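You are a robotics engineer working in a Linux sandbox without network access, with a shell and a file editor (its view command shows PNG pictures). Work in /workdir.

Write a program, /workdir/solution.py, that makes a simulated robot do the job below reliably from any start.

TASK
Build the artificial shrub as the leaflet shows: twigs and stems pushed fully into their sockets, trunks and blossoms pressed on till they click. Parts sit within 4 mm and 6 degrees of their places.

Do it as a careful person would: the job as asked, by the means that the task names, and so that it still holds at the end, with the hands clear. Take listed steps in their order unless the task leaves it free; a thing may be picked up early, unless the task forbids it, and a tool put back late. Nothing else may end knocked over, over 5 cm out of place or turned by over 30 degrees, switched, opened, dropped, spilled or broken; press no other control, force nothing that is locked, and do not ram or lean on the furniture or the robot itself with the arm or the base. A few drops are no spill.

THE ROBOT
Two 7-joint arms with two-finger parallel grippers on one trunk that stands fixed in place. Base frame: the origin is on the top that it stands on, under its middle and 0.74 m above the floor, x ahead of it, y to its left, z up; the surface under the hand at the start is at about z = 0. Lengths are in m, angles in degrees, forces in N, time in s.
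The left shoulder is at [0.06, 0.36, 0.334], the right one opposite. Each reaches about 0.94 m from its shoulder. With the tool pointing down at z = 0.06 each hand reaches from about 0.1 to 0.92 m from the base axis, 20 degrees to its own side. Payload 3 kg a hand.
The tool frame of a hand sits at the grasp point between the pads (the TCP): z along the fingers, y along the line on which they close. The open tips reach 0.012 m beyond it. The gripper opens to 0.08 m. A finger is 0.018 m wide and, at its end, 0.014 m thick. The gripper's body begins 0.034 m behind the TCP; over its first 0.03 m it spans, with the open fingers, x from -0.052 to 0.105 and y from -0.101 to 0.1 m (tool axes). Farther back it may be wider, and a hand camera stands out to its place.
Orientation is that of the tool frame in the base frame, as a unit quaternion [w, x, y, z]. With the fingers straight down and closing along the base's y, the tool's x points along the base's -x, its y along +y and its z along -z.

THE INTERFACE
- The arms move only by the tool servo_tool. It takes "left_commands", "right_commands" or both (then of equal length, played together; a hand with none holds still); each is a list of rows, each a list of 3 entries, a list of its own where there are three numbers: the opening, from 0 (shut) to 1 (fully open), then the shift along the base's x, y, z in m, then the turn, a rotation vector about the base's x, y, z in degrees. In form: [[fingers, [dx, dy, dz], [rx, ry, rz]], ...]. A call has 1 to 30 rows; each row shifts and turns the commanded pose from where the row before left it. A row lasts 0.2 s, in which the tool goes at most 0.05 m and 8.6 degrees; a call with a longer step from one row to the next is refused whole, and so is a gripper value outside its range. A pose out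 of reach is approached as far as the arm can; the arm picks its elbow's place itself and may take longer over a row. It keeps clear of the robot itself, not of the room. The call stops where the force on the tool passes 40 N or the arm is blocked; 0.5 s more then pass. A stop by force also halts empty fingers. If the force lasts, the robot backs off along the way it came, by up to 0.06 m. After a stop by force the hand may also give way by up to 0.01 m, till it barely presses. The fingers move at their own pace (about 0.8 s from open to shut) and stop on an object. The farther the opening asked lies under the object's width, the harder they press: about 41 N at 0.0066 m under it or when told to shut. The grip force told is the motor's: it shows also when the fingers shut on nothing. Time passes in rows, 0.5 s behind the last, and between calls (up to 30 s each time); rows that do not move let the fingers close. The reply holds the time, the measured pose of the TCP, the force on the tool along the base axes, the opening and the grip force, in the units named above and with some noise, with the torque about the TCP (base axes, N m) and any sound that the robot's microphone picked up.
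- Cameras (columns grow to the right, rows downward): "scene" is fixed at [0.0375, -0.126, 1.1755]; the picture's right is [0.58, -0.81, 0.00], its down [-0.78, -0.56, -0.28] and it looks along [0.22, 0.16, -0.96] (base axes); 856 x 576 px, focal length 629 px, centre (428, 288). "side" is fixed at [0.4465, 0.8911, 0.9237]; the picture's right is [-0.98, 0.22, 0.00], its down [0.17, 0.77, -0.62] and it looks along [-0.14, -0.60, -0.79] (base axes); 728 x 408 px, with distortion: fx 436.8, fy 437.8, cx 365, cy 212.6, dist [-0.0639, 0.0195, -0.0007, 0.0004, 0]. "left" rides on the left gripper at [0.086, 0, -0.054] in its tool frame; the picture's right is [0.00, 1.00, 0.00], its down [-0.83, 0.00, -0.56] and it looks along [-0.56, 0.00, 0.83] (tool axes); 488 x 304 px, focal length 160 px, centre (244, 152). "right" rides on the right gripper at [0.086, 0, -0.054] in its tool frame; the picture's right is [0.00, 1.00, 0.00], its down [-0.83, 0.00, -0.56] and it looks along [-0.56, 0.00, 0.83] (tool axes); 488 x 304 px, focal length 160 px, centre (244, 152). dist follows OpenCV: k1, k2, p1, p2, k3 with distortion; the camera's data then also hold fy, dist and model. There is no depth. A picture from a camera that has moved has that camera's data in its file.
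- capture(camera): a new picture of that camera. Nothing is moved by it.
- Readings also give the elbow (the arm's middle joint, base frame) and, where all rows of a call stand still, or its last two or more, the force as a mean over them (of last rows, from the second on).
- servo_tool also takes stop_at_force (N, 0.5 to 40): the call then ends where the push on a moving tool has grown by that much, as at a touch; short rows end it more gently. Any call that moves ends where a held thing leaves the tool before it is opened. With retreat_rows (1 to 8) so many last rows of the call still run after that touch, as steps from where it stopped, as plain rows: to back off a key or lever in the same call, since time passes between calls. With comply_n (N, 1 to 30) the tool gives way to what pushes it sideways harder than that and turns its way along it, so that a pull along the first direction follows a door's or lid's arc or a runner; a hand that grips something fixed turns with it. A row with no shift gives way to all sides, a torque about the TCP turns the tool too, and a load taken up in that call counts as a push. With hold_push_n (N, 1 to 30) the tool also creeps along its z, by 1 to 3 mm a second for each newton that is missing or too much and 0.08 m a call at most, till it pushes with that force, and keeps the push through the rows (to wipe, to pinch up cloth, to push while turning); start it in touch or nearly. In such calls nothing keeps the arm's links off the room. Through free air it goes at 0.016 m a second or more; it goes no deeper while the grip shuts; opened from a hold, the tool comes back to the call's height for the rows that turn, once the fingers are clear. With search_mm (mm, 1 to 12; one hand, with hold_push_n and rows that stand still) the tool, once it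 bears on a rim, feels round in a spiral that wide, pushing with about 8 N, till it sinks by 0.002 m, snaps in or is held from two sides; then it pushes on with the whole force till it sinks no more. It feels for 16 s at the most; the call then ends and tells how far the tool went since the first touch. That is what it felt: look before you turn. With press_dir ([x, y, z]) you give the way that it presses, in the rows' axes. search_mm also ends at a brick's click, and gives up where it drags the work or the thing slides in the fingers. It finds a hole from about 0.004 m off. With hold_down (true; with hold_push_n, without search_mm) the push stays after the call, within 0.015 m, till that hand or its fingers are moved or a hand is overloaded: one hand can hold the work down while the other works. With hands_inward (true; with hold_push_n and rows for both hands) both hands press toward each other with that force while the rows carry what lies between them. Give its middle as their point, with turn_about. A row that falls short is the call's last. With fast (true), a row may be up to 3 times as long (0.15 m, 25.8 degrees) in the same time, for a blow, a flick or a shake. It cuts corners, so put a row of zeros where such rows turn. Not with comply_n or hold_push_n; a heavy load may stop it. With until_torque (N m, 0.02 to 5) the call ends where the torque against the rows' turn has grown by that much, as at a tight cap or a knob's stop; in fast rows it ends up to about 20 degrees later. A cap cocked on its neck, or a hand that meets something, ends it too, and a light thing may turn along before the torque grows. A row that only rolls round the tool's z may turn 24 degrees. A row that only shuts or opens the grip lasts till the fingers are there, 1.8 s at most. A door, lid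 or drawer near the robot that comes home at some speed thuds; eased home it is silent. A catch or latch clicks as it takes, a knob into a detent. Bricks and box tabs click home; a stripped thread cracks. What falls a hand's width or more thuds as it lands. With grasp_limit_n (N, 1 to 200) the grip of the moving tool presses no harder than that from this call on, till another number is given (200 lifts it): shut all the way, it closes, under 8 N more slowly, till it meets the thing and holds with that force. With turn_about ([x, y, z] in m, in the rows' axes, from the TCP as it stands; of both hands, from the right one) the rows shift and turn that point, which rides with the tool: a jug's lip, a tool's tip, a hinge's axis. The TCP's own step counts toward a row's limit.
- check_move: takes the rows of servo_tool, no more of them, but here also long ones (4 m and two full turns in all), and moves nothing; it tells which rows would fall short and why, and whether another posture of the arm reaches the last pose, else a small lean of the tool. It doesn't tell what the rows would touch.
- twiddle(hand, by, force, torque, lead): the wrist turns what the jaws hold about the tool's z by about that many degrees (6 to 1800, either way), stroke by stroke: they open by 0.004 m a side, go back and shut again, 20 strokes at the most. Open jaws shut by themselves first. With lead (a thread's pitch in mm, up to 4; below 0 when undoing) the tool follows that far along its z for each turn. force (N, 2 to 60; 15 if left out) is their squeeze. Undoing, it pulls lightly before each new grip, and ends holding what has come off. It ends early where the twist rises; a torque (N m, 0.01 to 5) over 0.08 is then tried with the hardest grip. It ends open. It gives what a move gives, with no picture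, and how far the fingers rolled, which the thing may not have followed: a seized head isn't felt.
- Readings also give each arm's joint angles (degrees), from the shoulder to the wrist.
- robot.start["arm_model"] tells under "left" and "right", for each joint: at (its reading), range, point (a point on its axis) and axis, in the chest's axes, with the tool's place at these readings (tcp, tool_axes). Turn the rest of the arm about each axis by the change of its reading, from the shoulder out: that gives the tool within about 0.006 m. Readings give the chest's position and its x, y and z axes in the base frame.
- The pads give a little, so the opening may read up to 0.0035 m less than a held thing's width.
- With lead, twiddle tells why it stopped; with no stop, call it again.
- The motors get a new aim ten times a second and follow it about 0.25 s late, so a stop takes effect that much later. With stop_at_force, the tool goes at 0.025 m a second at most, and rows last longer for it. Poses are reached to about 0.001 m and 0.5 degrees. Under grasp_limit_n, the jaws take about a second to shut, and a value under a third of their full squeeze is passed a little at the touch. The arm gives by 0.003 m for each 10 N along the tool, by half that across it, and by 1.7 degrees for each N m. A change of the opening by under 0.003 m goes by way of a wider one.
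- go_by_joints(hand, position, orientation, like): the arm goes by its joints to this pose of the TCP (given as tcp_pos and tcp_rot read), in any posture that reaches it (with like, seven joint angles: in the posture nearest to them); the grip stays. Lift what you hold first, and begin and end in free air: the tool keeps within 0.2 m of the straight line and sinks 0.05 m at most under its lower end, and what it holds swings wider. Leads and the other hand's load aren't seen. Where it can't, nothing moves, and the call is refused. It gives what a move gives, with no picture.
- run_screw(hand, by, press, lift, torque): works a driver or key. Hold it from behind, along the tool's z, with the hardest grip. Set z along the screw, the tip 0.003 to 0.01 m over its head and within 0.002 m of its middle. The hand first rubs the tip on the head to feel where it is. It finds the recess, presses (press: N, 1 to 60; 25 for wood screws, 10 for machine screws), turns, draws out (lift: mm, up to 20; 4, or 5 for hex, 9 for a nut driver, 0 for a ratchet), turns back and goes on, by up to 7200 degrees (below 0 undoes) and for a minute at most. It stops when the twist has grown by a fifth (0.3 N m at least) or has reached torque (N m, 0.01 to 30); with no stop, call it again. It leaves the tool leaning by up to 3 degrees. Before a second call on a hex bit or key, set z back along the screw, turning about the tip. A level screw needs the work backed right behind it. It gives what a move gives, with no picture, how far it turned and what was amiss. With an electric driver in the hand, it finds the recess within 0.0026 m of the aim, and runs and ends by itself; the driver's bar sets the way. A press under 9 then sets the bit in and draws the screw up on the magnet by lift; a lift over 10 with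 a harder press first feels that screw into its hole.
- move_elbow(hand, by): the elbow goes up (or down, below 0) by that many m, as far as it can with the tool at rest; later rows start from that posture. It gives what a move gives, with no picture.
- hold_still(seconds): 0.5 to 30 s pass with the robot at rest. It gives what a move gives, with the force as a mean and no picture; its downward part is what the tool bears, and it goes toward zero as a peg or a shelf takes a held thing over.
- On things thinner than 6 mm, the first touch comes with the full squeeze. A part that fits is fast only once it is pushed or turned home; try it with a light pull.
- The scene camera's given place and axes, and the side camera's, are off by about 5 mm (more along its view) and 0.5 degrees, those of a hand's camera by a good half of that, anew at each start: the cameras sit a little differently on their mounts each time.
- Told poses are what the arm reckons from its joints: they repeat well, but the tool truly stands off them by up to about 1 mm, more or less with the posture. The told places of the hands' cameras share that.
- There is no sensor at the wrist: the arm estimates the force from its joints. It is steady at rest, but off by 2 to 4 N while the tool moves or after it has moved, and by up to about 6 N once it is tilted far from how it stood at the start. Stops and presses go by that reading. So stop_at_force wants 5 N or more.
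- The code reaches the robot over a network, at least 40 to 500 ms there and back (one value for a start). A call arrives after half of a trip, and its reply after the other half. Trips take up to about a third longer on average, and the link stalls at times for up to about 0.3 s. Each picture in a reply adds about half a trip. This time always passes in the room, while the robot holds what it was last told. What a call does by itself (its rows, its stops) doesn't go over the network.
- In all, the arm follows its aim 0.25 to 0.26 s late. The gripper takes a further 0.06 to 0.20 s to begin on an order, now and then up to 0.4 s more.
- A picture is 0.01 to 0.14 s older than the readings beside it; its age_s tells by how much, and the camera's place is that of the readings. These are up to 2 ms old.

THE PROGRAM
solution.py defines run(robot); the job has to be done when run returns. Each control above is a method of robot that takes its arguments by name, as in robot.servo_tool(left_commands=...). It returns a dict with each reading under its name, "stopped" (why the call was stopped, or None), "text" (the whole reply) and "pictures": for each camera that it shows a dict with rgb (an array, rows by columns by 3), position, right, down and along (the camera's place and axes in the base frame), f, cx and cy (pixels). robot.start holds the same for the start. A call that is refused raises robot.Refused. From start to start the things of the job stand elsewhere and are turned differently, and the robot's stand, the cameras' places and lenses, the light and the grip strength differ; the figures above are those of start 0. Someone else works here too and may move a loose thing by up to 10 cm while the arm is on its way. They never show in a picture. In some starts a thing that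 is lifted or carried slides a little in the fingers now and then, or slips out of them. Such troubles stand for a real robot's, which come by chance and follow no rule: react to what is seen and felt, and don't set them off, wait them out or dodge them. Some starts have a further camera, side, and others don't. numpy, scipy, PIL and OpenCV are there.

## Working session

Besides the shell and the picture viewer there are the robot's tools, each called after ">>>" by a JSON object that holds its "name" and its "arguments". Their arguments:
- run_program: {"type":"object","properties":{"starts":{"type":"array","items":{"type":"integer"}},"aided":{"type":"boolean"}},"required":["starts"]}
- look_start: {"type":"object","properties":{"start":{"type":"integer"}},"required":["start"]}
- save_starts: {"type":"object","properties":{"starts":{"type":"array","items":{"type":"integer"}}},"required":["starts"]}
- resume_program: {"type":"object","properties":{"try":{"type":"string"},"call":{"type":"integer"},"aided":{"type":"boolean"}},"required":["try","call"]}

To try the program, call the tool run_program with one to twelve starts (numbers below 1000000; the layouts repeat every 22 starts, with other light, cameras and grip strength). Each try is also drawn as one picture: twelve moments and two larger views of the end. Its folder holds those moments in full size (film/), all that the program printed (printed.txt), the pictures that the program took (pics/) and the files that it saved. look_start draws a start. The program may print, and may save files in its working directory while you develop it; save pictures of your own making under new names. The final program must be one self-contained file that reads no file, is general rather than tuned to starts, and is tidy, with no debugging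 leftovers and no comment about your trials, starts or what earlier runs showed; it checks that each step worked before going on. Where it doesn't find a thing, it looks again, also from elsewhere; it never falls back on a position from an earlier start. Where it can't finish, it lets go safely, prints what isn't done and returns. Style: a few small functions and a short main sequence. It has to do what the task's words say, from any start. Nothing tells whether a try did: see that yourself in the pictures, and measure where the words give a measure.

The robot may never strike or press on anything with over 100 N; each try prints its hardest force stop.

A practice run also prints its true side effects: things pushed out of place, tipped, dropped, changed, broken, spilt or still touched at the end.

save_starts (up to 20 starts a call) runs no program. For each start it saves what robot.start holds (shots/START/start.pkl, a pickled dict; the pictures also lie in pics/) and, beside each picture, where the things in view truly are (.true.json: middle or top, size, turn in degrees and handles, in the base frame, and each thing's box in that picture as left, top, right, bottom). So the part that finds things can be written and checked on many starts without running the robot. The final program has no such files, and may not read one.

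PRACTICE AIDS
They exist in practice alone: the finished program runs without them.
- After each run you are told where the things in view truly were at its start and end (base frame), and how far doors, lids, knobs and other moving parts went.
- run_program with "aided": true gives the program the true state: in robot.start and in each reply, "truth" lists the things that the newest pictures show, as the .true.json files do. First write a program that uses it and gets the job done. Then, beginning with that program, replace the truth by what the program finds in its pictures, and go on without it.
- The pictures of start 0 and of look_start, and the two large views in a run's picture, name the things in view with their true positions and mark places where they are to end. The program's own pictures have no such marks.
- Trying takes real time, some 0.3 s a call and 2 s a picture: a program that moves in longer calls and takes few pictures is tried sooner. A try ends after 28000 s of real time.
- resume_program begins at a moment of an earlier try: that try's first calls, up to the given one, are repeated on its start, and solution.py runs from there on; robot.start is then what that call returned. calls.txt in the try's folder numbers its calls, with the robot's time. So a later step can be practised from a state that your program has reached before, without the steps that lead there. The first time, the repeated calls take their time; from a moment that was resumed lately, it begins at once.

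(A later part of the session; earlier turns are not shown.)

```bash
cd /workdir && cat src/1_geometry* src/2_parts*
```

```text
"""Builds the artificial shrub: moss ring, lower trunk, twigs, upper trunk, stems, blossoms.

Poses are 4 x 4 matrices in the base frame; lengths are in m and angles in degrees.
"""
import functools
import itertools
from collections import namedtuple

import cv2
import numpy as np
from scipy.spatial import ConvexHull, cKDTree
from scipy.spatial.transform import Rotation

X, Y, Z = np.eye(3)
CIRCLE = np.array([(np.cos(a), np.sin(a)) for a in np.radians(np.arange(0, 360, 30))])
RANDOM = np.random.default_rng(0)


class Trouble(Exception):
    """A step did not work."""


class NoWay(Trouble):
    """An arm found no way to a place."""


# ---------------------------------------------------------------- geometry

def unit(v):
    return np.asarray(v, float) / np.linalg.norm(v)


def shift(x=0.0, y=0.0, z=0.0):
    pose = np.eye(4)
    pose[:3, 3] = x, y, z
    return pose


def turn(axis, degrees):
    pose = np.eye(4)
    pose[:3, :3] = Rotation.from_rotvec(np.radians(degrees) * np.asarray(axis, float)).as_matrix()
    return pose


def inverse(pose):
    return np.linalg.inv(pose)


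def carry(pose, points):
    """Points given in the frame of the pose, expressed in the outer frame."""
    return np.asarray(points) @ pose[:3, :3].T + pose[:3, 3]


def rotation_between(a, b):
    """Rotation vector, in degrees, that turns pose a into pose b."""
    return np.degrees(Rotation.from_matrix(b[:3, :3] @ a[:3, :3].T).as_rotvec())


def twist_of(pose):
    return np.r_[pose[:3, 3], Rotation.from_matrix(pose[:3, :3]).as_rotvec()]


def angle(u, v):
    return np.degrees(np.arccos(np.clip(unit(u) @ unit(v), -1, 1)))


def is_near(a, b):
    """Whether two poses are much the same, but for a turn about their z."""
    return np.linalg.norm((a - b)[:3, 3]) < 0.0035 and angle(a[:3, 2], b[:3, 2]) < 7


def thin_out(points, spacing):
    return points[np.unique(np.round(points / spacing).astype(int), axis=0, return_index=True)[1]]


class Frame:
    """A pose that rides on a parent frame. If it has a home, a fit keeps it near that."""

    def __init__(self, local, parent=None, home=None):
        self.local, self.parent, self.home = local, parent, home

    def at(self, view=None):
        """The pose in the base frame: now, or when the view was taken."""
        return self.parent.at(view) @ self.local if self.parent else self.local

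    def chain(self, view=None):
        """This frame and those that it rides on, each with its pose."""
        return [(self, self.at(view))] + (self.parent.chain(view) if self.parent else [])


def play(parent=None):
    """A frame for a small unknown offset."""
    return Frame(np.eye(4), parent, np.eye(4))


def tube(z0, r0, z1, r1, pose=np.eye(4), sides=16):
    """Corners of a cone or cylinder along z, from sizes in mm."""
    a = np.linspace(0, 2 * np.pi, sides, endpoint=False)
    rims = [np.c_[r * np.cos(a), r * np.sin(a), np.full(sides, z)] for z, r in ((z0, r0), (z1, r1))]
    return carry(pose, np.vstack(rims) / 1000)


def hoop(section, count):
    """Convex pieces of a ring with this section of (radius, height) corners in mm."""
    corners = np.insert(np.array(section) / 1000, 1, 0, axis=1)
    return [np.vstack([carry(turn(Z, 360 * k / count), corners) for k in (i, i + 1)]) for i in range(count)]


def box(xs, ys, zs):
    """Corners of a box, from sizes in mm."""
    return np.array(list(itertools.product(xs, ys, zs))) / 1000


def lathe(colour, *profile):
    """Pieces of a round body with this profile of (height, radius) corners in mm."""
    return [(colour, tube(*low, *high)) for low, high in zip(profile, profile[1:]) if high[0] > low[0]]


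def leaves(heading, foot, radius, height, width, bend):
    """A pair of leaves that grow from the axis at the foot's height to a tip at the radius and height, in mm."""
    along = np.array([radius - 2, 0, height - foot])
    outline = [[2, side * w * width / 2, foot] + t * along + unit(np.cross(along, Y)) * bend * 4 * t * (1 - t)
               for t, w in ((0, 0.1), (0.2, 0.7), (0.45, 1), (0.7, 0.75), (1, 0.02)) for side in (-1, 1)]
    return [('green', carry(turn(Z, heading + half), np.array(outline) / 1000)) for half in (0, 180)]


def fill(corners, spacing):
    """Points throughout a convex piece."""
    for _ in range(2 if len(corners) <= 8 else 1):
        steps = np.linspace(0, 1, int(np.linalg.norm(np.ptp(corners, axis=0)) / spacing) + 2)[:, None, None, None]
        seeds = corners[::len(corners) // 64 + 1]
        corners = thin_out((seeds[:, None] * steps + seeds[None] * (1 - steps)).reshape(-1, 3), spacing)
    return corners


# ---------------------------------------------------------------- the parts
# Each part's frame has its origin at the lower end and z along its axis.

def branch(heading, lean, radius, height):
    """Frame at the mouth of a socket, with z pointing out of it."""
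    return turn(Z, heading) @ shift(radius, 0, height) @ turn(Y, lean)


def sockets(mouths):
    return [piece for mouth in mouths for piece in
            (('brown', tube(-35, 6.7, 0, 7.85, mouth)), ('black', tube(0, 4.3, 0.05, 4.3, mouth)))]


TWIG_MOUTHS = [branch(h, 62, 0.0349, 0.0546) for h in (0, 180)] + [branch(h, 52, 0.0309, 0.088) for h in (90, 270)]
STEM_MOUTHS = [branch(h, 48, 0.0294, 0.0504) for h in (0, 180)] + [shift(z=0.0797)]
PAGE = shift(y=-0.0965) @ turn(X, -29.5)
FIGURES = [(x, 9, (102, 152)) for x in (-152, -50, 51)] + [(-100, 12, (18, 80)), (102, 5, (20, 80)),
                                                          (102, 32, (44, 54)), (43, 38, (90, 96))]
SLOT = box((-6.7, 6.7), (-4.3, 4.3), (80,))
SHAFT = (0, 3.8), (21.6, 3.8), (21.6, 5.9), (45.4, 5.8), (52, 2.7)

PARTS = 'ring', 'lower', 'twig', 'upper', 'stem', 'blossom'
KEYED, SQUAT, LEAFY = ('lower', 'upper'), ('ring', 'blossom'), ('twig', 'stem')
SHAPES = {
    'planter': [('grey', tube(0, 55, 66, 67, sides=32)), ('brown', tube(68.5, 61, 68.6, 61, sides=32)),
                ('yellow', tube(68.6, 11.9, 80, 11.9)), ('black', SLOT)]
    + [('grey', piece) for piece in hoop([(61, 68.6), (61, 70), (66.8, 70), (66.8, 66)], 32)],
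    'ring': [('green', piece) for piece in hoop([(15.5, 0), (15.5, 13.6), (26.9, 13.6), (29, 8.5), (28, 0)], 16)],
    'lower': [('grey', box((-6.5, 6.5), (-4, 4), (0, 22))), ('black', box((-6.9, 6.9), (-4.4, 4.4), (106,)))]
    + lathe('brown', (22, 11.9), (31, 10.4), (81, 9.6), (86, 11.4), (106, 11.3)) + sockets(TWIG_MOUTHS),
    'upper': [('grey', box((-6.6, 6.6), (-4.1, 4.1), (0, 16))), ('black', tube(0, 4.3, 0.05, 4.3, STEM_MOUTHS[2]))]
    + lathe('brown', (16, 10.3), (22, 9.1), (55, 7.8), (79.7, 7.6)) + sockets(STEM_MOUTHS[:2]),
    'twig': lathe('brown', *SHAFT, (112, 2.7)) + leaves(0, 54, 38.7, 77.2, 24.3, 4.9)
    + leaves(90, 65.8, 39.5, 98, 27.6, 5.5) + leaves(0, 81.4, 37.6, 119.3, 28.7, 5.9)
    + leaves(90, 95.2, 32.2, 135.4, 27.6, 5.7) + leaves(0, 107.6, 17.5, 153.3, 25.4, 5.4),
    'stem': lathe('green', *SHAFT, (73.8, 2.7), (77.4, 5.5), (79.3, 5.5)) + lathe('grey', (79.3, 3), (88.5, 3))
    + leaves(0, 52.9, 36, 62.5, 20.1, 3.7) + leaves(90, 59.6, 34.8, 65.7, 19.1, 3.5),
    'blossom': lathe('green', (0, 11.5), (14.6, 11)) + lathe('pink', (14, 18), (17.2, 22.7), (24.1, 16.2))
    + lathe('yellow', (26.2, 4.2), (28, 2.7)),
    'twig block': [('wood', box((x, x + 40), (-25, 25), (0, 26))) for x in range(-160, 160, 40)],
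    'stem block': [('wood', box((x, x + 46), (-25, 25), (0, 26))) for x in range(-115, 115, 46)],
    'trunk block': [('wood', box((x, x + 34), (-35, 35), (0, 30))) for x in range(-85, 85, 34)],
    'leaflet': [('grey', carry(PAGE, box((x, x + 35), (0,), (z, z + 38)))) for x in range(-210, 210, 35) for z in range(0, 304, 38)]
    + [('ink', carry(PAGE, box((x - w, x + w), (0,), zs))) for x, w, zs in FIGURES],
}
CLOUDS = {kind: thin_out(np.vstack([fill(c, 0.003) for _, c in shape]), 0.003) for kind, shape in SHAPES.items()}
# Parts that are easily knocked over are given more room.
PADDED = {kind: thin_out(np.vstack([CLOUDS[kind] + 0.005 * way for way in (X, Y, Z, -X, -Y)]), 0.003) for kind in KEYED + LEAFY}
CORNERS = {kind: np.vstack([corners for _, corners in shape]) for kind, shape in SHAPES.items()}
ENDS = {kind: np.cumsum([len(corners) for _, corners in shape]) for kind, shape in SHAPES.items()}
Joint = namedtuple('Joint', 'host seats depth')
# For each part: what it goes into or onto, its seats there, and over how long a way it is engaged.
JOINTS = {'ring': Joint('planter', [shift(z=0.0668)], 0.0135),
          'lower': Joint('planter', [shift(z=0.0584)], 0.022),
          'twig': Joint('lower', [mouth @ shift(z=-0.0191) for mouth in TWIG_MOUTHS], 0.0202),
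          'upper': Joint('lower', [shift(z=0.09)], 0.016),
          'stem': Joint('upper', [mouth @ shift(z=-0.0191) for mouth in STEM_MOUTHS], 0.0202),
          'blossom': Joint('stem', [shift(z=0.0803)], 0.009)}


class Thing(Frame):
    def __init__(self, kind, local, parent=None):
        super().__init__(local, parent)
        self.kind, self.sunk, self.seat, self.tried, self.moves = kind, 0.0, None, [], 0

    def cloud(self, padded=False):
        return carry(self.at(), (PADDED if padded and self.kind in PADDED and not self.parent else CLOUDS)[self.kind])

    def middle(self):
        return carry(self.at(), CLOUDS[self.kind].mean(0))

    def mount(self, seat, spin):
        """Note that the part is in this seat."""
        self.seat, self.parent = seat, seat.parent
        self.local = self.home = seat.local @ turn(Z, spin)
        self.sunk = 0 if self.kind in SQUAT else JOINTS[self.kind].depth + 0.002

    def loosen(self):
        """Note that the part is neither held nor seated."""
        self.local, self.parent, self.seat, self.home = self.at(), None, None, None

    def stands(self):
        """Whether it stands upright on the table. If so, its pose is made exactly so."""
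        if self.parent or abs(self.local[2, 3]) > 0.005 or angle(self.local[:3, 2], Z) > (12 if self.kind in SQUAT else 5):
            return False
        middle = carry(self.local, CLOUDS[self.kind].mean(0)[2] * Z)
        self.local = shift(*middle[:2]) @ turn(Z, np.degrees(np.arctan2(*self.local[1::-1, 0])))
        return True

    def with_riders(self, things):
        """This thing and all that is built on it."""
        return [thing for thing in things if thing is self or self in dict(thing.chain())]


def open_seats(things, kind):
    """The empty seats for a kind of part, on the planter and on what is built already."""
    hosts = [thing for thing in things if thing.kind == JOINTS[kind].host and (thing.seat or thing.kind == 'planter')]
    return [Frame(seat, host) for host in hosts for seat in JOINTS[kind].seats
            if not any(thing.seat and thing.parent is host and thing.seat.local is seat for thing in things)]


def yet_to_come(things):
    """Stand-ins for the parts that the shrub still lacks."""
    ghosts = []
    for kind in PARTS:
        for seat in open_seats(things + ghosts, kind):
            ghosts.append(Thing(kind, None))
            ghosts[-1].mount(seat, 0)
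    return ghosts
```

```bash
cd /workdir && cat src/3_arms*
```

```text
# ---------------------------------------------------------------- the arms

DOWN = turn(Y, 180)
LEAST_WRIST_BEND = 6
STIFFNESS = 3000
BERTH = 0.029
LEVERS = np.radians([0.65, 0.65, 0.5, 0.55, 0.35, 0.35, 0.12])
Plan = namedtuple('Plan', 'cost posture tag')
UPPER_ARM, FOREARM, WRIST_TO_TCP = np.array([[0.0825, 0, 0.316], [-0.0825, 0, 0.384], [-0.088, 0, 0.207]])
POLE = np.vstack([np.linspace((-0.015, 0, 0.08, 0.025), (-0.17, 0, 0.8, 0.025), 24), (-0.15, 0, 0.88, 0.12),
                  np.linspace((-0.12, 0, 0.087, 0.03), (0.052, 0, 0.087, 0.03), 9), (0, 0, 0.02, 0.055), (0, 0, 0.05, 0.045)])


def about(axis, radians):
    """Rotation matrices about one axis."""
    (x, y, z), radians = axis, radians[:, None, None]
    cross = np.array([(0, -z, y), (z, 0, -x), (-y, x, 0)])
    return np.eye(3) + np.sin(radians) * cross + (1 - np.cos(radians)) * (cross @ cross)


def camera_pose(picture):
    pose = shift(*picture['position'])
    pose[:3, :3] = Rotation.from_matrix(np.transpose([picture[k] for k in ('right', 'down', 'along')])).as_matrix()
    return pose


def hand_balls(width):
    """The hand as balls (x, y, z, radius) in the tool frame."""
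    balls = [(x, y, -0.046, 0.013) for x in (-0.008, 0.008) for y in np.linspace(-0.09, 0.09, 11)]
    balls += [(0, y, -0.063, 0.026) for y in np.linspace(-0.078, 0.078, 7)]
    balls += [(0, y, -0.088, 0.03) for y in np.linspace(-0.075, 0.075, 7)]
    balls += [(-0.038, 0, -0.056, 0.019), (-0.038, 0, -0.072, 0.019), (0.093, 0, -0.065, 0.019),
              (0.066, 0, -0.076, 0.009), (0.048, 0, -0.083, 0.009), (0, 0.07, -0.125, 0.03), (0, -0.07, -0.125, 0.03)]
    balls += [(0, 0, z, 0.048) for z in (-0.14, -0.175, -0.21, -0.25)]
    for side in (-1, 1):
        balls += [(x, side * (width / 2 + 0.007), z, 0.0072) for x in (-0.003, 0.003) for z in (0.0055, -0.004)]
        balls += [(0, side * (width / 2 + 0.013), -0.016, 0.011), (0, side * (width / 2 + 0.017), -0.027, 0.012)]
    return np.array(balls)


@functools.cache
def part_balls(kind):
    points = thin_out(CLOUDS[kind], 0.01)
    return np.c_[points, np.full(len(points), 0.002)]


def gap_between(a, b):
    """Least gap between two sets of balls; the first may be a stack of sets."""
    distance = np.sqrt(np.maximum((a[..., :3] ** 2).sum(-1)[..., None] + (b[..., :3] ** 2).sum(-1)[..., None, :]
                                  - 2 * a[..., :3] @ np.swapaxes(b[..., :3], -1, -2), 0))
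    return (distance - a[..., 3, None] - b[..., None, :, 3]).min((-1, -2))


class Obstacles:
    """What a hand has to keep clear of: the table, the room round it, points on things, and the rest of the robot.

    The berth round the robot is a little wider than the robot itself asks for, so some of it may be dared.
    """

    def __init__(self, points, balls, floor, dared):
        self.tree = cKDTree(points, compact_nodes=False, balanced_tree=False)
        self.balls, self.floor, self.dared = balls, floor, dared

    def gap(self, balls):
        x, y, z, radius = np.moveaxis(balls, -1, 0)
        things = self.tree.query(balls[..., :3], eps=0.05, distance_upper_bound=0.1)[0] - 0.001
        room = np.maximum(np.minimum(0.45 - abs(x - 0.3), 0.9 - abs(y)), z - 0.3)
        return (np.minimum(np.minimum(things, room), z - self.floor + 0.002) - radius).min(-1)


class Arm:
    def __init__(self, robot, name):
        self.robot, self.name = robot, name
        model = robot.start['arm_model'][name]
        self.low, self.high = np.array(model['range'], float).T
        self.low[5] = LEAST_WRIST_BEND
        self.shoulder = np.add(robot.start['chest position'], model['point'][0])
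        self.mirror = np.sign(model['axis'][0][2])
        self.signs = np.where(np.arange(7) % 2, 1, self.mirror)
        self.opening, self.load, self.grey, self.slack, self.clicked = 1.0, None, None, play(), False
        self.grip = play(self)
        self.read(robot.start)
        self.aim = self.pose
        self.camera = Frame(inverse(self.pose) @ camera_pose(robot.start['pictures'][name]), self)

    def at(self, view=None):
        """The tool's true pose: the told one, with the slack by which it is off in this posture."""
        pose, slack = view.tools[self] if view else (self.pose, self.slack)
        return pose @ slack.local

    def chain(self, view=None):
        return [(view.tools[self][1] if view else self.slack, self.at(view))]

    def read(self, reply):
        self.pose = shift(*reply[self.name + '_tcp_pos'])
        self.pose[:3, :3] = Rotation.from_quat(np.roll(reply[self.name + '_tcp_rot'], -1)).as_matrix()
        self.joints = np.array(reply[self.name + '_joint angles'])
        self.width = reply[self.name + '_grip_width']
        self.force = np.array(reply[self.name + '_contact_force'])
        return reply

    def postures(self, pose):
        """All joint angles that reach the pose, on a grid of the last joint."""
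        a7 = np.radians(np.arange(self.low[6] + 2, self.high[6], 4)) * self.mirror
        r6 = pose[:3, :3] @ about(Z, -a7)
        wrist = pose[:3, 3] - r6 @ WRIST_TO_TCP - self.shoulder
        l1, l2 = np.linalg.norm(UPPER_ARM), np.linalg.norm(FOREARM)
        with np.errstate(invalid='ignore', divide='ignore'):
            a4 = (np.arccos(((wrist ** 2).sum(1) - l1 ** 2 - l2 ** 2) / (2 * l1 * l2))
                  + np.arcsin(UPPER_ARM[0] / l1) - np.arcsin(FOREARM[0] / l2))
            ux = UPPER_ARM[0] * np.cos(a4) - UPPER_ARM[2] * np.sin(a4) + FOREARM[0]
            uz = UPPER_ARM[0] * np.sin(a4) + UPPER_ARM[2] * np.cos(a4) + FOREARM[2]
            v = np.einsum('nji,nj->ni', r6, wrist)
            a5 = np.arcsin(-v[:, 1] / ux)
        found = np.flatnonzero(np.isfinite(a5))
        if not len(found):
            return np.empty((0, 7))
        a5 = np.r_[a5[found], np.pi - a5[found]]
        a4, a7, r6, ux, uz, v = (value[np.r_[found, found]] for value in (a4, a7, r6, ux, uz, v))
        a6 = np.arctan2(ux * np.cos(a5), uz) - np.arctan2(v[:, 0], v[:, 2])
        r3 = r6 @ about(Y, -a6) @ about(Z, -a5) @ about(Y, -a4)
        a1, a2 = np.arctan2(r3[:, 1, 2], r3[:, 0, 2]), np.arccos(np.clip(r3[:, 2, 2], -1, 1))
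        a3 = np.arctan2(r3[:, 2, 1], -r3[:, 2, 0])
        q = np.vstack([np.c_[a1, a2, a3, a4, a5, a6, a7], np.c_[a1 + np.pi, -a2, a3 + np.pi, a4, a5, a6, a7]])
        middle = (self.low + self.high) / 2
        q = (np.degrees(q) * self.signs - middle + 180) % 360 - 180 + middle
        return q[self.leeway(q) > 3]

    def leeway(self, q):
        return np.minimum(q - self.low, self.high - q).min(-1)

    def body(self, q):
        """For each row of joint angles: the tool's pose, and balls for the column, upper arm and forearm."""
        a = np.radians(np.atleast_2d(q)) * self.signs
        r2 = about(Z, a[:, 0]) @ about(Y, a[:, 1])
        r3 = r2 @ about(Z, a[:, 2])
        r4 = r3 @ about(Y, a[:, 3])
        r5 = r4 @ about(Z, a[:, 4])
        r6 = r5 @ about(Y, a[:, 5])
        shoulder = np.tile(self.shoulder, (len(a), 1))
        elbow = shoulder + r3 @ UPPER_ARM
        wrist = elbow + r4 @ FOREARM
        tool = np.tile(np.eye(4), (len(a), 1, 1))
        tool[:, :3, :3], tool[:, :3, 3] = r6 @ about(Z, a[:, 6]), wrist + r6 @ WRIST_TO_TCP

        def balls(origin, axes, *rows):
            rows = np.array(rows) * (1, self.mirror, 1, 1)
            return np.dstack([origin[:, None] + rows[:, :3] @ np.swapaxes(axes, 1, 2), np.tile(rows[:, 3], (len(a), 1))])

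        column = balls(shoulder, np.tile(np.eye(3), (len(a), 1, 1)), (-0.068, 0.008, -0.3, 0.082),
                       (0.007, 0.006, -0.282, 0.073), (0.005, 0.006, -0.228, 0.075), (0, 0, -0.173, 0.06))
        turret = balls(shoulder, about(Z, a[:, 0]), (0, -0.012, -0.112, 0.06), (0, -0.005, -0.055, 0.066),
                       (0, -0.073, 0, 0.055), (0, 0.073, 0, 0.055), (0, 0, 0, 0.06))
        upper = np.hstack([balls(shoulder, r2, (0, 0.03, 0.07, 0.056), (0, 0, 0.13, 0.06), (0, 0, 0.19, 0.06)),
                           balls(elbow, r3, (-0.06, 0, -0.07, 0.062), (0, -0.055, 0, 0.06), (0, 0.055, 0, 0.06),
                                 (0, 0, 0, 0.06))])
        fore = np.hstack([balls(wrist, r5, (0, 0, -0.3, 0.064), (0, 0, -0.24, 0.062), (0, 0.03, -0.19, 0.055),
                                (0, 0.07, -0.14, 0.04), (0, 0.08, -0.1, 0.04), (0, 0.08, -0.05, 0.042),
                                (0, 0.073, 0, 0.052), (0, -0.006, -0.004, 0.058)),
                          balls(wrist, r6, (-0.045, 0, 0, 0.052))])
        return tool, np.hstack([column, turret]), upper, fore

    def held(self):
        """The load's pose in the tool frame."""
        return self.grip.local @ self.load.local

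    def own_balls(self):
        """The hand and its load as balls in the tool frame."""
        hand = hand_balls(self.width)
        return np.vstack([hand, placed(self.held(), part_balls(self.load.kind))]) if self.load else hand

    def all_balls(self, joints, berth=0.0):
        """The arm and the hand as balls, those of the arm larger by the berth."""
        tool, *links = self.body(joints)
        balls = np.hstack([*links, placed(tool, hand_balls(self.width))])[0]
        balls[balls[:, 3] >= 0.04, 3] += berth
        return balls

    def gaps(self, q, balls, obstacles):
        """For each row of joint angles: the gaps from the balls on the tool and from the links to things, and to the robot.

        Gaps to the robot itself have their margins taken off already, and so count tenfold.
        """
        tool, column, upper, fore = self.body(q)
        hand = placed(tool, balls)
        own = np.min([gap_between(np.hstack([upper, fore, hand]), obstacles.balls) - 0.004,
                      gap_between(hand, np.hstack([column, upper])) - BERTH, gap_between(fore[:, 2:], column) - BERTH,
                      gap_between(hand[:, balls[:, 2] > -0.12], fore[:, :6]) + 0.02], axis=0) + obstacles.dared
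        return np.c_[obstacles.gap(hand), obstacles.gap(np.hstack([upper[:, 3:], fore])) - 0.012, 10 * own]

    def plan(self, poses, balls, obstacles, margin, tag=None):
        """The best way through poses that follow each other closely, or None."""
        room = obstacles.gap(placed(np.array(poses), balls)).min()
        if room > margin and len(poses) > 1:
            room = min(room, obstacles.gap(placed(np.linspace(poses[:-1], poses[1:], 5)[1:-1], balls)).min())
        q = self.postures(poses[0]) if room > margin else ()
        if not len(q):
            return None
        cost = np.abs(q - self.joints).mean(1) / 200 - self.body(q)[2][:, -1, 2] + 60 * max(0.012 - room, 0)
        chain = [q]
        for pose in poses[1:]:
            options = self.postures(pose)
            if not len(options):
                return None
            distance = np.abs(q[:, None] - options).max(-1)
            q = options[distance.argmin(1)]
            cost += np.where(distance.min(1) > 30, np.inf, distance.min(1) / 100)
            chain.append(q)
        chain = np.array(chain)
        cost += np.maximum(20 - self.leeway(chain).min(0), 0) ** 2 / 200
        best = [i for i in np.argsort(cost)[:48:3] if np.isfinite(cost[i])]
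        for some in filter(None, (best[:2], best[2:])):
            gaps = self.gaps(chain[:, some].reshape(-1, 7), balls, obstacles).reshape(len(poses), -1, 3).min((0, 2))
            costs = cost[some] + 20 * np.maximum(min(room, 0.03) - gaps, 0) + np.where(gaps > margin, 0, np.inf)
            if np.isfinite(costs.min()):
                return Plan(costs.min(), chain[0, some[costs.argmin()]], tag)
        return None

    def stray(self, q):
        """A random posture near this one: either with any joints turned, or with the tool raised and hardly turned."""
        if RANDOM.random() < 0.5:
            return RANDOM.normal(q, RANDOM.choice((8, 20, 50)))
        here, *nudged = self.body(np.vstack([q, q + np.eye(7)]))[0]
        slopes = np.transpose([np.r_[(pose - here)[:3, 3], rotation_between(here, pose) / 300] for pose in nudged])
        way = RANDOM.normal((0, 0, 0.05, 0, 0, 0), 0.02)
        return q + slopes.T @ np.linalg.solve(slopes @ slopes.T + 1e-7 * np.eye(6), way)

    def route(self, goal, obstacles, effort):
        """Joint waypoints to the goal, by growing a tree from each end and shortening what they find."""
        balls, ends = self.own_balls(), np.array([self.joints, goal])
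        end_gaps = self.gaps(ends, balls, obstacles) - 0.002

        def advance(a, b):
            """The farthest point on the line from a to b that is reached with the margin."""
            q = np.linspace(a, b, int(joint_distance(a, b) / 0.015) + 2)
            needed = np.minimum((end_gaps + 5 * margin * joint_distance(q[:, None], ends)[..., None]).min(1), margin)
            for i in range(1, len(q), 8):
                blocked = (self.gaps(q[i:i + 8], balls, obstacles) < needed[i:i + 8]).any(1)
                if blocked.any():
                    return q[i + blocked.argmax() - 1]
            return b

        trees = [[[ends[0]]], [[ends[1]]]]
        aim = ends[0]
        for step in range(effort):
            margin, paths = max(0.03 - step / 10000, 0.008), []
            for tree in trees[::1 if step % 2 else -1]:
                paths.append(tree[joint_distance(np.array([path[-1] for path in tree]), aim).argmin()])
                aim, wanted = advance(paths[-1][-1], aim), aim
                if joint_distance(aim, paths[-1][-1]) > 0:
                    tree.append(paths[-1] + [aim])
            if aim is wanted:
                way = paths[0] + [aim] + paths[1][::-1]
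                log('  route', step) if step > 60 else 0  #dbg
                return shorten(way if step % 2 else way[::-1], lambda a, b: advance(a, b) is b)[1:]
            tree = trees[step % 2]
            aim = np.clip(self.stray(tree[RANDOM.integers(len(tree))][-1]), self.low + 4, self.high - 4)
        raise NoWay(f'there is no free way for the {self.name} arm')

    def travel(self, goal, obstacles, effort=5000):
        """Go by the joints to a posture, round the obstacles."""
        for _ in range(8):
            if all(self.follow(q, obstacles) for q in self.route(goal, obstacles, effort)):
                return
            if np.abs(self.body(goal)[0][0] - self.pose).max() < 0.015:
                return
        raise NoWay(f'the {self.name} arm did not get to its place')

    def follow(self, goal, obstacles):
        """Hop along the line to a posture, in shorter hops near things. Tells whether the arm kept to the line."""
        path = np.linspace(self.joints, goal, int(np.abs(goal - self.joints).max() / 5) + 2)
        tools, _, _, forearms = self.body(path)
        room = obstacles.gap(placed(tools, self.own_balls()))
        at = 0
        while at < len(path) - 1:
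            end = at + 1
            while end + 1 < len(path) and is_direct(tools[at:end + 2, :3, 3]) and 5 * (end - at) < 20 + 1200 * room[at:end + 2].min():
                end += 1
            while not self.hop(tools[end], path[end]):
                if end == at + 1:
                    self.move(tools[end], 0.04)
                    break
                end = (at + end + 1) // 2
            at = end
            if np.abs(self.body(self.joints)[3] - forearms[at]).max() > 0.03:
                log('off', self.name, path[at].round(), self.joints.round())  #dbg
                return False
        return True

    def hop(self, pose, like):
        """Go by the joints to a pose, in a posture like this one. Tells whether the robot agreed to."""
        try:
            reply = self.robot.go_by_joints(hand=self.name, position=pose[:3, 3].tolist(), like=like.tolist(),
                                            orientation=np.roll(Rotation.from_matrix(pose[:3, :3]).as_quat(), 1).tolist())
        except self.robot.Refused:
            log('refused', self.joints, like.round())  #dbg
            return False
        self.slack, self.aim = play(), pose
        self.take_in(reply)
        return True

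    def take_in(self, reply, may_stop=False):
        self.read(reply)
        self.clicked |= 'snap' in reply['text']
        if reply['stopped']:
            self.aim = self.pose
            if not may_stop:
                raise Trouble(f'the {self.name} arm was stopped')
        return reply

    def servo(self, way, spin=0 * Z, rows=1, **options):
        """Shift and turn the commanded pose, in equal rows."""
        steps = np.diff(np.round(np.linspace(0 * Z, way, rows + 1), 4), axis=0)
        spins = np.diff(np.round(np.linspace(0 * Z, spin, rows + 1), 1), axis=0)
        commands = [[self.opening, step.tolist(), spin.tolist()] for step, spin in zip(steps, spins)]
        place = self.aim[:3, 3] + steps.sum(0)
        self.aim = turn(spins.sum(0), 1) @ self.aim
        self.aim[:3, 3] = place
        return self.take_in(self.robot.servo_tool(**{self.name + '_commands': commands}, **options), 'stop_at_force' in options)

    def move(self, pose, step):
        """Move the tool straight through free air to a told pose. Returns by how much it missed."""
        way, spin = pose[:3, 3] - self.aim[:3, 3], rotation_between(self.aim, pose)
        self.servo(way, spin, int(min(max(np.linalg.norm(way) / step, np.linalg.norm(spin) / 6) + 1, 30)))
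        miss = max(np.linalg.norm(self.lag()), np.linalg.norm(rotation_between(self.aim, self.pose)) / 600)
        if miss > 0.0012:
            log('    miss', (self.lag() * 1000).round(1), rotation_between(self.aim, self.pose).round(1))  #dbg
            self.aim = self.pose
        return miss

    def glide(self, pose, step=0.03):
        """Move the tool straight through free air, and make sure that it got there."""
        pose = pose @ inverse(self.slack.local)
        if self.move(pose, step) > 0.0012 and self.move(pose, step) > 0.004:
            raise Trouble(f'the {self.name} arm fell short')

    def lag(self):
        """How far the tool is held back from where it was told to go."""
        return self.aim[:3, 3] - self.pose[:3, 3]

    def set_fingers(self, width, **options):
        self.opening = float(np.clip(width / 0.08, 0, 1))
        return self.servo(0 * Z, **options)


def cheapest(options):
    return min(filter(None, options), key=lambda option: option.cost, default=None)


def joint_distance(a, b):
    return np.linalg.norm((a - b) * LEVERS, axis=-1)


def is_direct(path):
    """Whether a hop may take this path of the tool."""
    strays = np.linalg.norm(path - np.linspace(path[0], path[-1], len(path)), axis=1).max()
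    return strays < 0.1 and path[:, 2].min() > min(path[0, 2], path[-1, 2]) - 0.03


def placed(poses, balls):
    """The balls of a frame at its pose, or at each of its poses."""
    centres = balls[:, :3] @ np.swapaxes(poses[..., :3, :3], -1, -2) + poses[..., None, :3, 3]
    return np.concatenate([centres, 0 * centres[..., :1] + balls[:, 3:]], -1)


def shorten(way, free):
    for _ in range(2):
        dense = [q for a, b in zip(way, way[1:]) for q in (a, (a + b) / 2)] + [way[-1]]
        way, at = [dense[0]], 0
        while at < len(dense) - 1:
            at = next(i for i in range(len(dense) - 1, at, -1) if i == at + 1 or free(dense[at], dense[i]))
            way.append(dense[at])
        way.reverse()
    return way
```

```bash
cd /workdir && cat src/6_cell* src/5_finding*
```

```text
# ---------------------------------------------------------------- looking round

PARK = np.array([-80.0, -20, 0, 115, 0, 85, 0])
SURVEY = (0.55, 0.1), (0.36, 0.1), (0.17, 0.1), (0.36, 0.34), (0.55, 0.34), (0.55, 0.58), (0.36, 0.58), (0.17, 0.62)
ABOVE_ALL = 0.265
DIRECTIONS = np.array([(turn(Z, heading) @ turn(Y, -rise))[:3, 0] for rise in (48, 60, 72, 84) for heading in range(0, 360, 20)])
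# How far a thing may be off, in mm and degrees: one that stands on the table, one that only slides on it, one in its seat.
STANDING = (4, 4, 0.01), (0.001, 0.001, 4)
SLIDING = (4, 4, 0.01), (0.001, 0.001, 0.2)
SEATED = (0.5, 0.5, 1), (3, 3, 5)


def aimed(eye, target, roll):
    """Pose of a camera at the eye that looks at the target."""
    along = unit(target - eye)
    right = unit(np.cross(along, Z + 0.001 * X))
    pose = shift(*eye)
    pose[:3, :3] = np.c_[right, np.cross(along, right), along]
    return pose @ turn(Z, roll)


def turn_to_slot(planter, views):
    """Turn the planter till its slot runs the way that the edges on the boss do, and covers the dark patch there."""
    def light(pose):
        slot = carry(pose, fill(SLOT, 0.001))[None]
        return sum(sample(view.logs(), view.project(slot)[0]).mean() for view in views)

    grid, vote = np.mgrid[-0.012:0.012:0.00025, -0.012:0.012:0.00025], 0
    top = carry(planter.at(), np.dstack([*grid, np.full(grid[0].shape, SLOT[0, 2])]))
    for view in views:
        patch = cv2.GaussianBlur(sample(np.exp(view.logs()), view.project(top)[0]).mean(2), (0, 0), 2)
        slopes = np.dstack(np.gradient(patch))[np.hypot(*grid) < 0.009] @ (1, 1j)
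        accord = np.average(np.exp(4j * np.angle(slopes)), weights=abs(slopes) ** 2 + 1e-9)
        vote += accord * abs(accord) ** 5
    planter.local = min((planter.local @ turn(Z, np.degrees(np.angle(vote)) / 4 + spin) for spin in (0, 90)), key=light)
    log('slot', np.degrees(np.arctan2(*planter.local[1::-1, 0])))  #dbg


class Cell:
    """The robot and all that it knows of the things on its table."""

    def __init__(self, robot):
        self.robot, self.things, self.views, self.cleared = robot, [], [], False
        self.arms = [Arm(robot, 'left'), Arm(robot, 'right')]

    def other(self, arm):
        return self.arms[arm is self.arms[0]]

    def all(self, kind):
        return [thing for thing in self.things if thing.kind == kind]

    def planter(self):
        return self.all('planter')[0]

    def loose(self, *kinds):
        return [thing for thing in self.things if thing.kind in kinds and not thing.parent]

    def parts_near(self, thing, reach):
        """The other loose parts round a thing, the nearest first."""
        distances = {part: np.linalg.norm(part.middle() - thing.middle()) for part in self.loose(*PARTS) if part is not thing}
        return [part for part in sorted(distances, key=distances.get) if distances[part] < reach]

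    def missing(self, kinds):
        return [kind for kind in kinds for _ in range(STOCK[kind] - len(self.all(kind)))]

    def obstacles(self, arm, without=(), also=(), floor=0.0, dared=0.0, other_stays=False):
        """What the arm has to keep clear of. The other arm counts as parked, unless it stays or holds something."""
        other = self.other(arm)
        clouds = [thing.cloud(padded=not dared) for thing in self.things if thing not in (*without, arm.load)]
        clouds += [thing.cloud() for thing in also]
        balls = other.all_balls(other.joints if other_stays or other.load else PARK, berth=BERTH - 0.004)
        return Obstacles(np.vstack(clouds + [-Z]), np.vstack([POLE + (0, 0, 0, 0.009), balls]), floor, dared)

    def snap(self, arm):
        reply = self.robot.capture(camera=arm.name)
        view = View(reply['pictures'][arm.name], arm, self.arms)
        keep(self, view, reply)  #dbg
        return view

    def park(self, arm):
        """Fold an empty arm out of the way. Its hand keeps up, clear of what may have fallen on the table."""
        if not arm.load and np.abs(arm.joints - PARK).max() > 12:
            balls = placed(arm.pose, arm.own_balls())
            floor = np.clip((balls[:, 2] - balls[:, 3]).min() - 0.03, 0, 0.12) if self.things else ABOVE_ALL
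            arm.travel(PARK, self.obstacles(arm, floor=floor, other_stays=True))

    def look_from(self, arm, eyes, target, obstacles, dip=14):
        """A view of the target from the first of the eyes that the hand's camera gets to, or None."""
        patience = 4
        for eye in eyes:
            poses = [aimed(eye, target, roll) @ turn(X, -dip) @ inverse(arm.camera.local) for roll in range(0, 360, 45)]
            plan = cheapest(arm.plan([pose], arm.own_balls(), obstacles, 0.012) for pose in poses) if patience else None
            if plan:
                try:
                    arm.travel(plan.posture, obstacles, effort=300)
                    return self.snap(arm)
                except NoWay:
                    log('  look: no way')  #dbg
                    patience -= 1
        return None

    def look_round(self, target, distance):
        """Views of a place from above and from different sides, by each hand."""
        views = []
        for arm in self.arms[::-1]:
            self.park(self.other(arm))
            obstacles, directions = self.obstacles(arm), DIRECTIONS
            for _ in range(3):
                directions = sorted(directions, key=lambda d: angle(d, arm.camera.at()[:3, 3] - target))
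                views.append(self.look_from(arm, [target + distance * d for d in directions], target, obstacles))
                directions = [d for d in directions if angle(d, arm.camera.at()[:3, 3] - target) > 45]
        return list(filter(None, views))

    def fly_over(self):
        """Views of the whole table from above, each time from somewhat different places."""
        self.views, stray = [], 0.05 if self.things else 0.02
        for arm in self.arms:
            if not self.things:
                arm.glide(shift(z=max(ABOVE_ALL + 0.095 - arm.pose[2, 3], 0)) @ arm.pose)
            elif arm.pose[2, 3] < ABOVE_ALL + 0.095:
                self.park(arm)
        for arm in self.arms:
            self.park(self.other(arm))
            side, views, obstacles = np.sign(arm.shoulder[1]), [], self.obstacles(arm, floor=ABOVE_ALL)
            for x, y in SURVEY[::int(side)] + RANDOM.uniform(-stray, stray, (len(SURVEY), 2)):
                target = np.array([0.6 * x + 0.13, side * (0.7 * y + 0.1), 0])
                views.append(self.look_from(arm, [np.array([x, side * y, z]) for z in (0.41, 0.5)], target, obstacles, 0))
            if not any(views):
                raise Trouble(f'the {arm.name} hand gets no view of the table')
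            self.views += filter(None, views)
            arm.grey = np.median(np.vstack([view.table_logs() for view in views if view]), axis=0)

    def find(self, *kinds, least_share=CLEAR):
        if self.missing(kinds):
            self.things += Volume(self.views, self.things).pick_out(self.missing(kinds), least_share)

    def find_planter(self):
        """Find the planter. If it was moved, what is built on it has moved along."""
        if not self.all('planter'):
            self.find('planter')
            if not self.all('planter'):
                raise Trouble('the planter is not to be seen')
            return self.calibrate(self.views, (7, 5, 4, 3, 2))
        planter = self.planter()
        if settle(nearest(self.views, planter), planter, self.things, spread=SLIDING) < FAIR:
            moved = Volume(self.views, []).best_shift(planter.with_riders(self.things)) @ planter.local
            settle(nearest(self.views, planter), planter, self.things, [moved @ turn(Z, spin) for spin in (0, 15, -15, 30, -30)], STANDING)

    def calibrate(self, views, reaches):
        """Find how the cameras sit on the hands, from how the things look in the views."""
        free = {thing: STANDING if thing.stands() else (3, 5) for thing in self.loose(*STOCK) if thing.kind != 'leaflet'}
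        share = fit(views, list(free), self.things, {**free, **{arm.camera: (5, 0.4) for arm in self.arms}}, reaches)
        log('calibrated %.2f' % share, *[(arm.camera.local[:3, 3] * 1000).round(1) for arm in self.arms])  #dbg

    def check_seats(self):
        """Note which parts have come out of their seats, in part or altogether."""
        for thing in [thing for thing in self.things if thing.seat]:
            before = thing.local
            share = settle(nearest(self.views, thing), thing, self.things, spins_of(thing), SEATED)
            log('  seat', thing.kind, '%.2f' % share, (twist_of(inverse(thing.home) @ thing.local) * ([1000] * 3 + [57] * 3)).round(1))  #dbg
            if share > CLEAR and thing.kind in LEAFY and not is_near(thing.local, thing.home) and thing.with_riders(self.things) == [thing]:
                thing.loosen()
            elif share < PLAIN and thing in self.things and (strays := Volume(self.views, self.things).pick_out([thing.kind], FAIR)):
                self.things = [other for other in self.things if other not in thing.with_riders(self.things)] + strays
            elif share < CLEAR or thing.kind not in LEAFY:
                thing.local = before

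    def survey(self):
        """Look over the table: check what is known, and find what is not."""
        self.fly_over()
        self.find_planter()
        for thing in self.loose(*STOCK.keys() - {'planter', 'leaflet'}):
            if settle(nearest(self.views, thing), thing, self.things, spread=STANDING if thing.stands() else (4, 6)) < CLEAR:
                self.things.remove(thing)
        self.check_seats()
        for least_share in (CLEAR, FAIR, FAIR):
            self.find('twig', 'ring', 'stem', 'blossom', least_share=least_share)
            self.find('twig block', 'stem block', 'trunk block', 'lower', 'upper', 'leaflet', least_share=least_share)
        if open_seats(self.things, 'lower'):
            planter = self.planter()
            close = self.look_round(carry(planter.at(), SLOT.mean(0)), 0.17)
            self.calibrate(self.views + close, (3, 2, 2))
            turn_to_slot(planter, close)


# ---------------------------------------------------------------- finding

CHANNELS = 'green', 'bark', 'pink', 'warm', 'ink'
TABLE = np.array([(-0.04, -0.8, -0.004), (0.7, 0.8, 0.172)])
STOCK = {'planter': 1, 'twig': 4, 'ring': 1, 'stem': 3, 'blossom': 3, 'twig block': 1, 'stem block': 1,
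         'trunk block': 1, 'lower': 1, 'upper': 1, 'leaflet': 1}
USUAL_SCORE = {'planter': 0.75, 'twig': 0.42, 'ring': 0.75, 'stem': 0.45, 'blossom': 0.7, 'twig block': 0.75,
               'stem block': 0.75, 'trunk block': 0.75, 'lower': 0.48, 'upper': 0.52, 'leaflet': 0.35}
LOOK_ALIKES = {'twig': [turn(Z, 90) @ shift(z=z) for z in (-0.018, 0.018)], 'stem': [turn(Z, 90)], 'lower': [turn(Z, 90)],
               'blossom': [shift(z=0.036) @ DOWN]}


def template(kind):
    """Points on a thing and beside it, with the channel that each is looked up in and its weight."""
    channel_of = {'green': 0, 'brown': 3 if kind == 'planter' else 1, 'pink': 2, 'wood': 3, 'ink': 4}
    pieces = [(fill(corners, 0.004), channel_of[colour]) for colour, corners in SHAPES[kind] if colour in channel_of]
    body = np.vstack([np.c_[points, np.full(len(points), channel)] for points, channel in pieces])
    if kind == 'blossom':
        body = body[body[:, 3] == 2]
    on = RANDOM.permutation(body)[:240]
    beside = body[RANDOM.integers(len(body), size=8000)]
    beside[:, :2] += 0.014 * CIRCLE[RANDOM.integers(12, size=8000)]
    beside = beside[cKDTree(body[:, :3]).query(beside[:, :3])[0] > 0.009][:160]
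    weights = np.r_[np.full(len(on), 1 / len(on)), np.full(len(beside), -1 / len(beside))]
    return np.vstack([on, beside])[:, :3], np.vstack([on, beside])[:, 3].astype(int), weights


TEMPLATES = {kind: template(kind) for kind in SHAPES}


class Volume:
    """How much each place in a box looks like each colour, in all the views in which nothing known hides it."""
    STEP = 0.004

    def __init__(self, views, known):
        self.views, self.known = views, list(known)
        self.origin, self.size = TABLE[0], np.round((TABLE[1] - TABLE[0]) / self.STEP).astype(int)
        sums, seen = np.zeros((2, *self.size[::-1], 3), np.float32), np.zeros((*self.size[::-1], 1), np.uint8)
        for view in views:
            pieces, labels = view.draw(known)
            tops = [carry(thing.at(view), corners)[:, 2].max() if thing else 1 for _, thing, _, corners, _ in pieces]
            cover = cv2.dilate(np.float32(tops + [-1])[labels[::2, ::2]], np.ones((3, 3)))
            layers = [np.log(view.colour(name) * 0.85 + 0.15) for name in CHANNELS] + [cover]
            images = cv2.merge(layers[:3]), cv2.merge(layers[3:])
            lens = np.c_[np.diag((view.focal, view.focal, 0))[:, :2], (*view.centre - 0.5, 1), 0 * Z]
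            matrix = lens @ inverse(view.camera.at(view)) @ shift(*self.origin) @ np.diag((self.STEP,) * 3 + (1,))
            depth = matrix[2, 0] * np.arange(self.size[0]) + matrix[2, 1] * np.arange(self.size[1])[:, None]
            for k in range(self.size[2]):
                plane = np.c_[matrix[:, :2], matrix[:, 3] + k * matrix[:, 2]]
                cuts = [cv2.warpPerspective(image, plane, self.size[:2], flags=cv2.INTER_LINEAR | cv2.WARP_INVERSE_MAP,
                                            borderValue=(0, 0, 1)) for image in images]
                shown = np.uint8((depth + plane[2, 2] > 0.03) & (cuts[1][..., 2] < self.origin[2] + k * self.STEP))
                for total, cut in zip(sums[:, k], cuts):
                    cv2.accumulate(cut, total, shown)
                seen[k, ..., 0] += shown
        self.values = np.empty((*self.size[::-1], len(CHANNELS)), np.float16)
        for k, count in enumerate(seen):
            logs = (np.dstack(sums[:, k])[..., :len(CHANNELS)] - 0.6) / (count + 0.3)
            self.values[k] = np.where(count > 1, (np.exp(logs) - 0.15) / 0.85, 0)
        for thing in known:
            self.erase(thing)

    def cells(self, points):
        index = np.clip(((points - self.origin) / self.STEP + 0.5).astype(int), 0, self.size - 1)
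        return index[..., 2], index[..., 1], index[..., 0]

    def erase(self, thing):
        """Take out what a thing accounts for."""
        around = thin_out(thing.cloud(), self.STEP)[:, None] + np.mgrid[-1:2, -1:2, -1:2].reshape(3, -1).T * 0.006
        self.values[self.cells(around)] = 0

    def best_shift(self, things):
        """The shift over the table after which these things together fit best."""
        ways = np.mgrid[-0.12:0.12:self.STEP, -0.12:0.12:self.STEP, 0:1].reshape(3, -1).T
        return shift(*ways[sum(self.score(t.kind, t.at()[:3, :3], t.at()[:3, 3] + ways) for t in things).argmax()])

    def score(self, kind, turns, places):
        """How well the kind of thing fits at each of these poses."""
        points, channels, weights = TEMPLATES[kind]
        turns = np.broadcast_to(turns, (*places.shape, 3)).reshape(-1, 3, 3)
        batches = zip(*(np.array_split(values, len(turns) // 100 + 1) for values in (turns, places.reshape(-1, 1, 3))))
        return np.concatenate([self.values[(*self.cells(points @ np.swapaxes(r, 1, 2) + p), channels)] @ weights
                               for r, p in batches]).reshape(places.shape[:-1])

    def search(self, kind, count=16000):
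        """Different poses in which a kind of thing fits well and could rest on something, the best first, and its score."""
        def rest(turns, places, highest):
            """Move each pose to rest on the table or at most so high over it. Returns the scores, less for odd poses."""
            lowest = (turns[..., 2, :] @ corners.T).min(-1) + places[..., 2]
            places[..., 2] += np.clip(lowest, 0, highest) - lowest
            return self.score(kind, turns, places) - 0.03 * tumbles - 1.5 * np.clip(lowest, 0, highest)

        points, channels, weights = TEMPLATES[kind]
        main = np.bincount(channels[weights > 0]).argmax()
        anchors = points[(channels == main) & (weights > 0)]
        corners = thin_out(CORNERS[kind][ConvexHull(CORNERS[kind], qhull_options='QJ').vertices], 0.004)
        middle, highest = anchors.mean(0), 0.07 * (kind in PARTS)
        hot = np.argwhere(self.values[..., main] > 0.4)[:, ::-1] * self.STEP + self.origin
        if not len(hot):
            return [], 0
        tumbles = (np.arange(count) % 4 > 0) & (kind in PARTS)
        turns = np.where(tumbles[:, None, None], Rotation.random(count, RANDOM).as_matrix(), about(Z, RANDOM.uniform(0, 7, count)))
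        places = RANDOM.choice(hot, count) - np.einsum('nij,nj->ni', turns, RANDOM.choice(anchors, count))
        scores = rest(turns, places, highest * (np.arange(count) % 3 == 0))
        for step, scale in enumerate(np.geomspace(1, 0.08, 22)):
            keep = best_unlike(kind, turns, places + turns @ middle, scores, max(int(280 * 0.87 ** step), 36))
            turns, places, scores, tumbles = turns[keep], places[keep], scores[keep], tumbles[keep]
            noise = RANDOM.normal(0, scale, (2, 12, len(keep), 3))
            spins = noise[0] * np.where(tumbles[:, None], 0.3, Z * (0.4 if kind in PARTS else 0.12))
            new_turns = Rotation.from_rotvec(spins.reshape(-1, 3)).as_matrix().reshape(12, -1, 3, 3) @ turns
            new_places = places + (turns - new_turns) @ middle + noise[1] * 0.008
            new_scores = rest(new_turns, new_places, highest)
            best = new_scores.argmax(0), np.arange(len(keep))
            better = new_scores[best] > scores
            for old, new in ((turns, new_turns), (places, new_places), (scores, new_scores)):
                old[better] = new[best][better]
        poses = np.tile(np.eye(4), (len(scores), 1, 1))
        poses[:, :3, :3], poses[:, :3, 3] = turns, places
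        return [poses[i] for i in np.argsort(-scores) if scores[i] > 0.35 * USUAL_SCORE[kind]], scores.max()

    def confirm(self, kind, poses):
        """The thing at that one of the poses that the edges in the views bear out best, and its share."""
        tried = []
        for thing in (Thing(kind, pose) for pose in poses):
            views, things = nearest(self.views, thing), self.known + [thing]
            share = fit(views, [thing], things, {thing: (4, 6)}, (4, 3, 2), with_slack=False)
            tried.append((share * self.is_new(thing), thing, views, things))
            if tried[-1][0] > CLEAR:
                break
        log('   confirm', kind, np.round([t[0] for t in tried], 2))  #dbg
        _, thing, views, things = max(tried, key=lambda result: result[0])
        if kind == 'ring' and thing.local[2, 2] < 0:
            thing.local = thing.local @ shift(z=0.0136) @ DOWN
        share = settle(views, thing, things, [thing.local @ change for change in LOOK_ALIKES.get(kind, ())], enough=1)
        return thing, share * self.is_new(thing)

    def is_new(self, thing):
        return all(np.linalg.norm(thing.middle() - other.middle()) > 0.014 for other in self.known)

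    def pick_out(self, kinds, least_share):
        """Things of these kinds, the best fitting first."""
        found, best, kinds = [], {}, list(kinds)
        while kinds:
            best.update({kind: self.search(kind) for kind in dict.fromkeys(kinds) if kind not in best})
            kind = max(best, key=lambda k: best[k][1] / USUAL_SCORE[k])
            poses, score = best.pop(kind)
            if poses and kind in PARTS:
                thing, share = self.confirm(kind, poses)
            elif poses:
                thing, share = Thing(kind, poses[0]), score > 0.6 * USUAL_SCORE[kind]
            if not poses or share < least_share:
                kinds = [k for k in kinds if k != kind]
                continue
            kinds.remove(kind)
            found.append(thing)
            self.known.append(thing)
            self.erase(thing)
            best = {k: (p, s) for k, (p, s) in best.items() if not p or self.score(k, p[0][:3, :3], p[0][:3, 3]) > s - 0.02}
        return found


def best_unlike(kind, turns, middles, scores, count):
    """Indices of the best scoring poses, leaving out those that are much like a better one, or too many at one place."""
    marks = [middles / 0.015, turns[..., 2] / 0.4]
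    if kind not in SQUAT:
        marks.append((turns[..., :, None, 0] * turns[..., None, :, 0]).reshape(-1, 9) / 0.5)
    marks, order, kept = np.hstack(marks), np.argsort(-scores)[:4000], []
    while len(order) and len(kept) < count:
        kept.append(order[0])
        is_crowded = (np.linalg.norm(middles[kept] - middles[kept[-1]], axis=1) < 0.04).sum() >= count / 4
        order = order[np.linalg.norm(marks[order] - marks[kept[-1]], axis=1) > 1]
        order = order[np.linalg.norm(middles[order] - middles[kept[-1]], axis=1) >= 0.04 * is_crowded]
    return kept


def nearest(views, thing, count=6):
    """The views that show a thing from nearest by."""
    middle = thing.middle()
    showing = [view for view in views if view.inside(*view.project(middle))]
    return sorted(showing, key=lambda view: np.linalg.norm(view.camera.at(view)[:3, 3] - middle))[:count]
```

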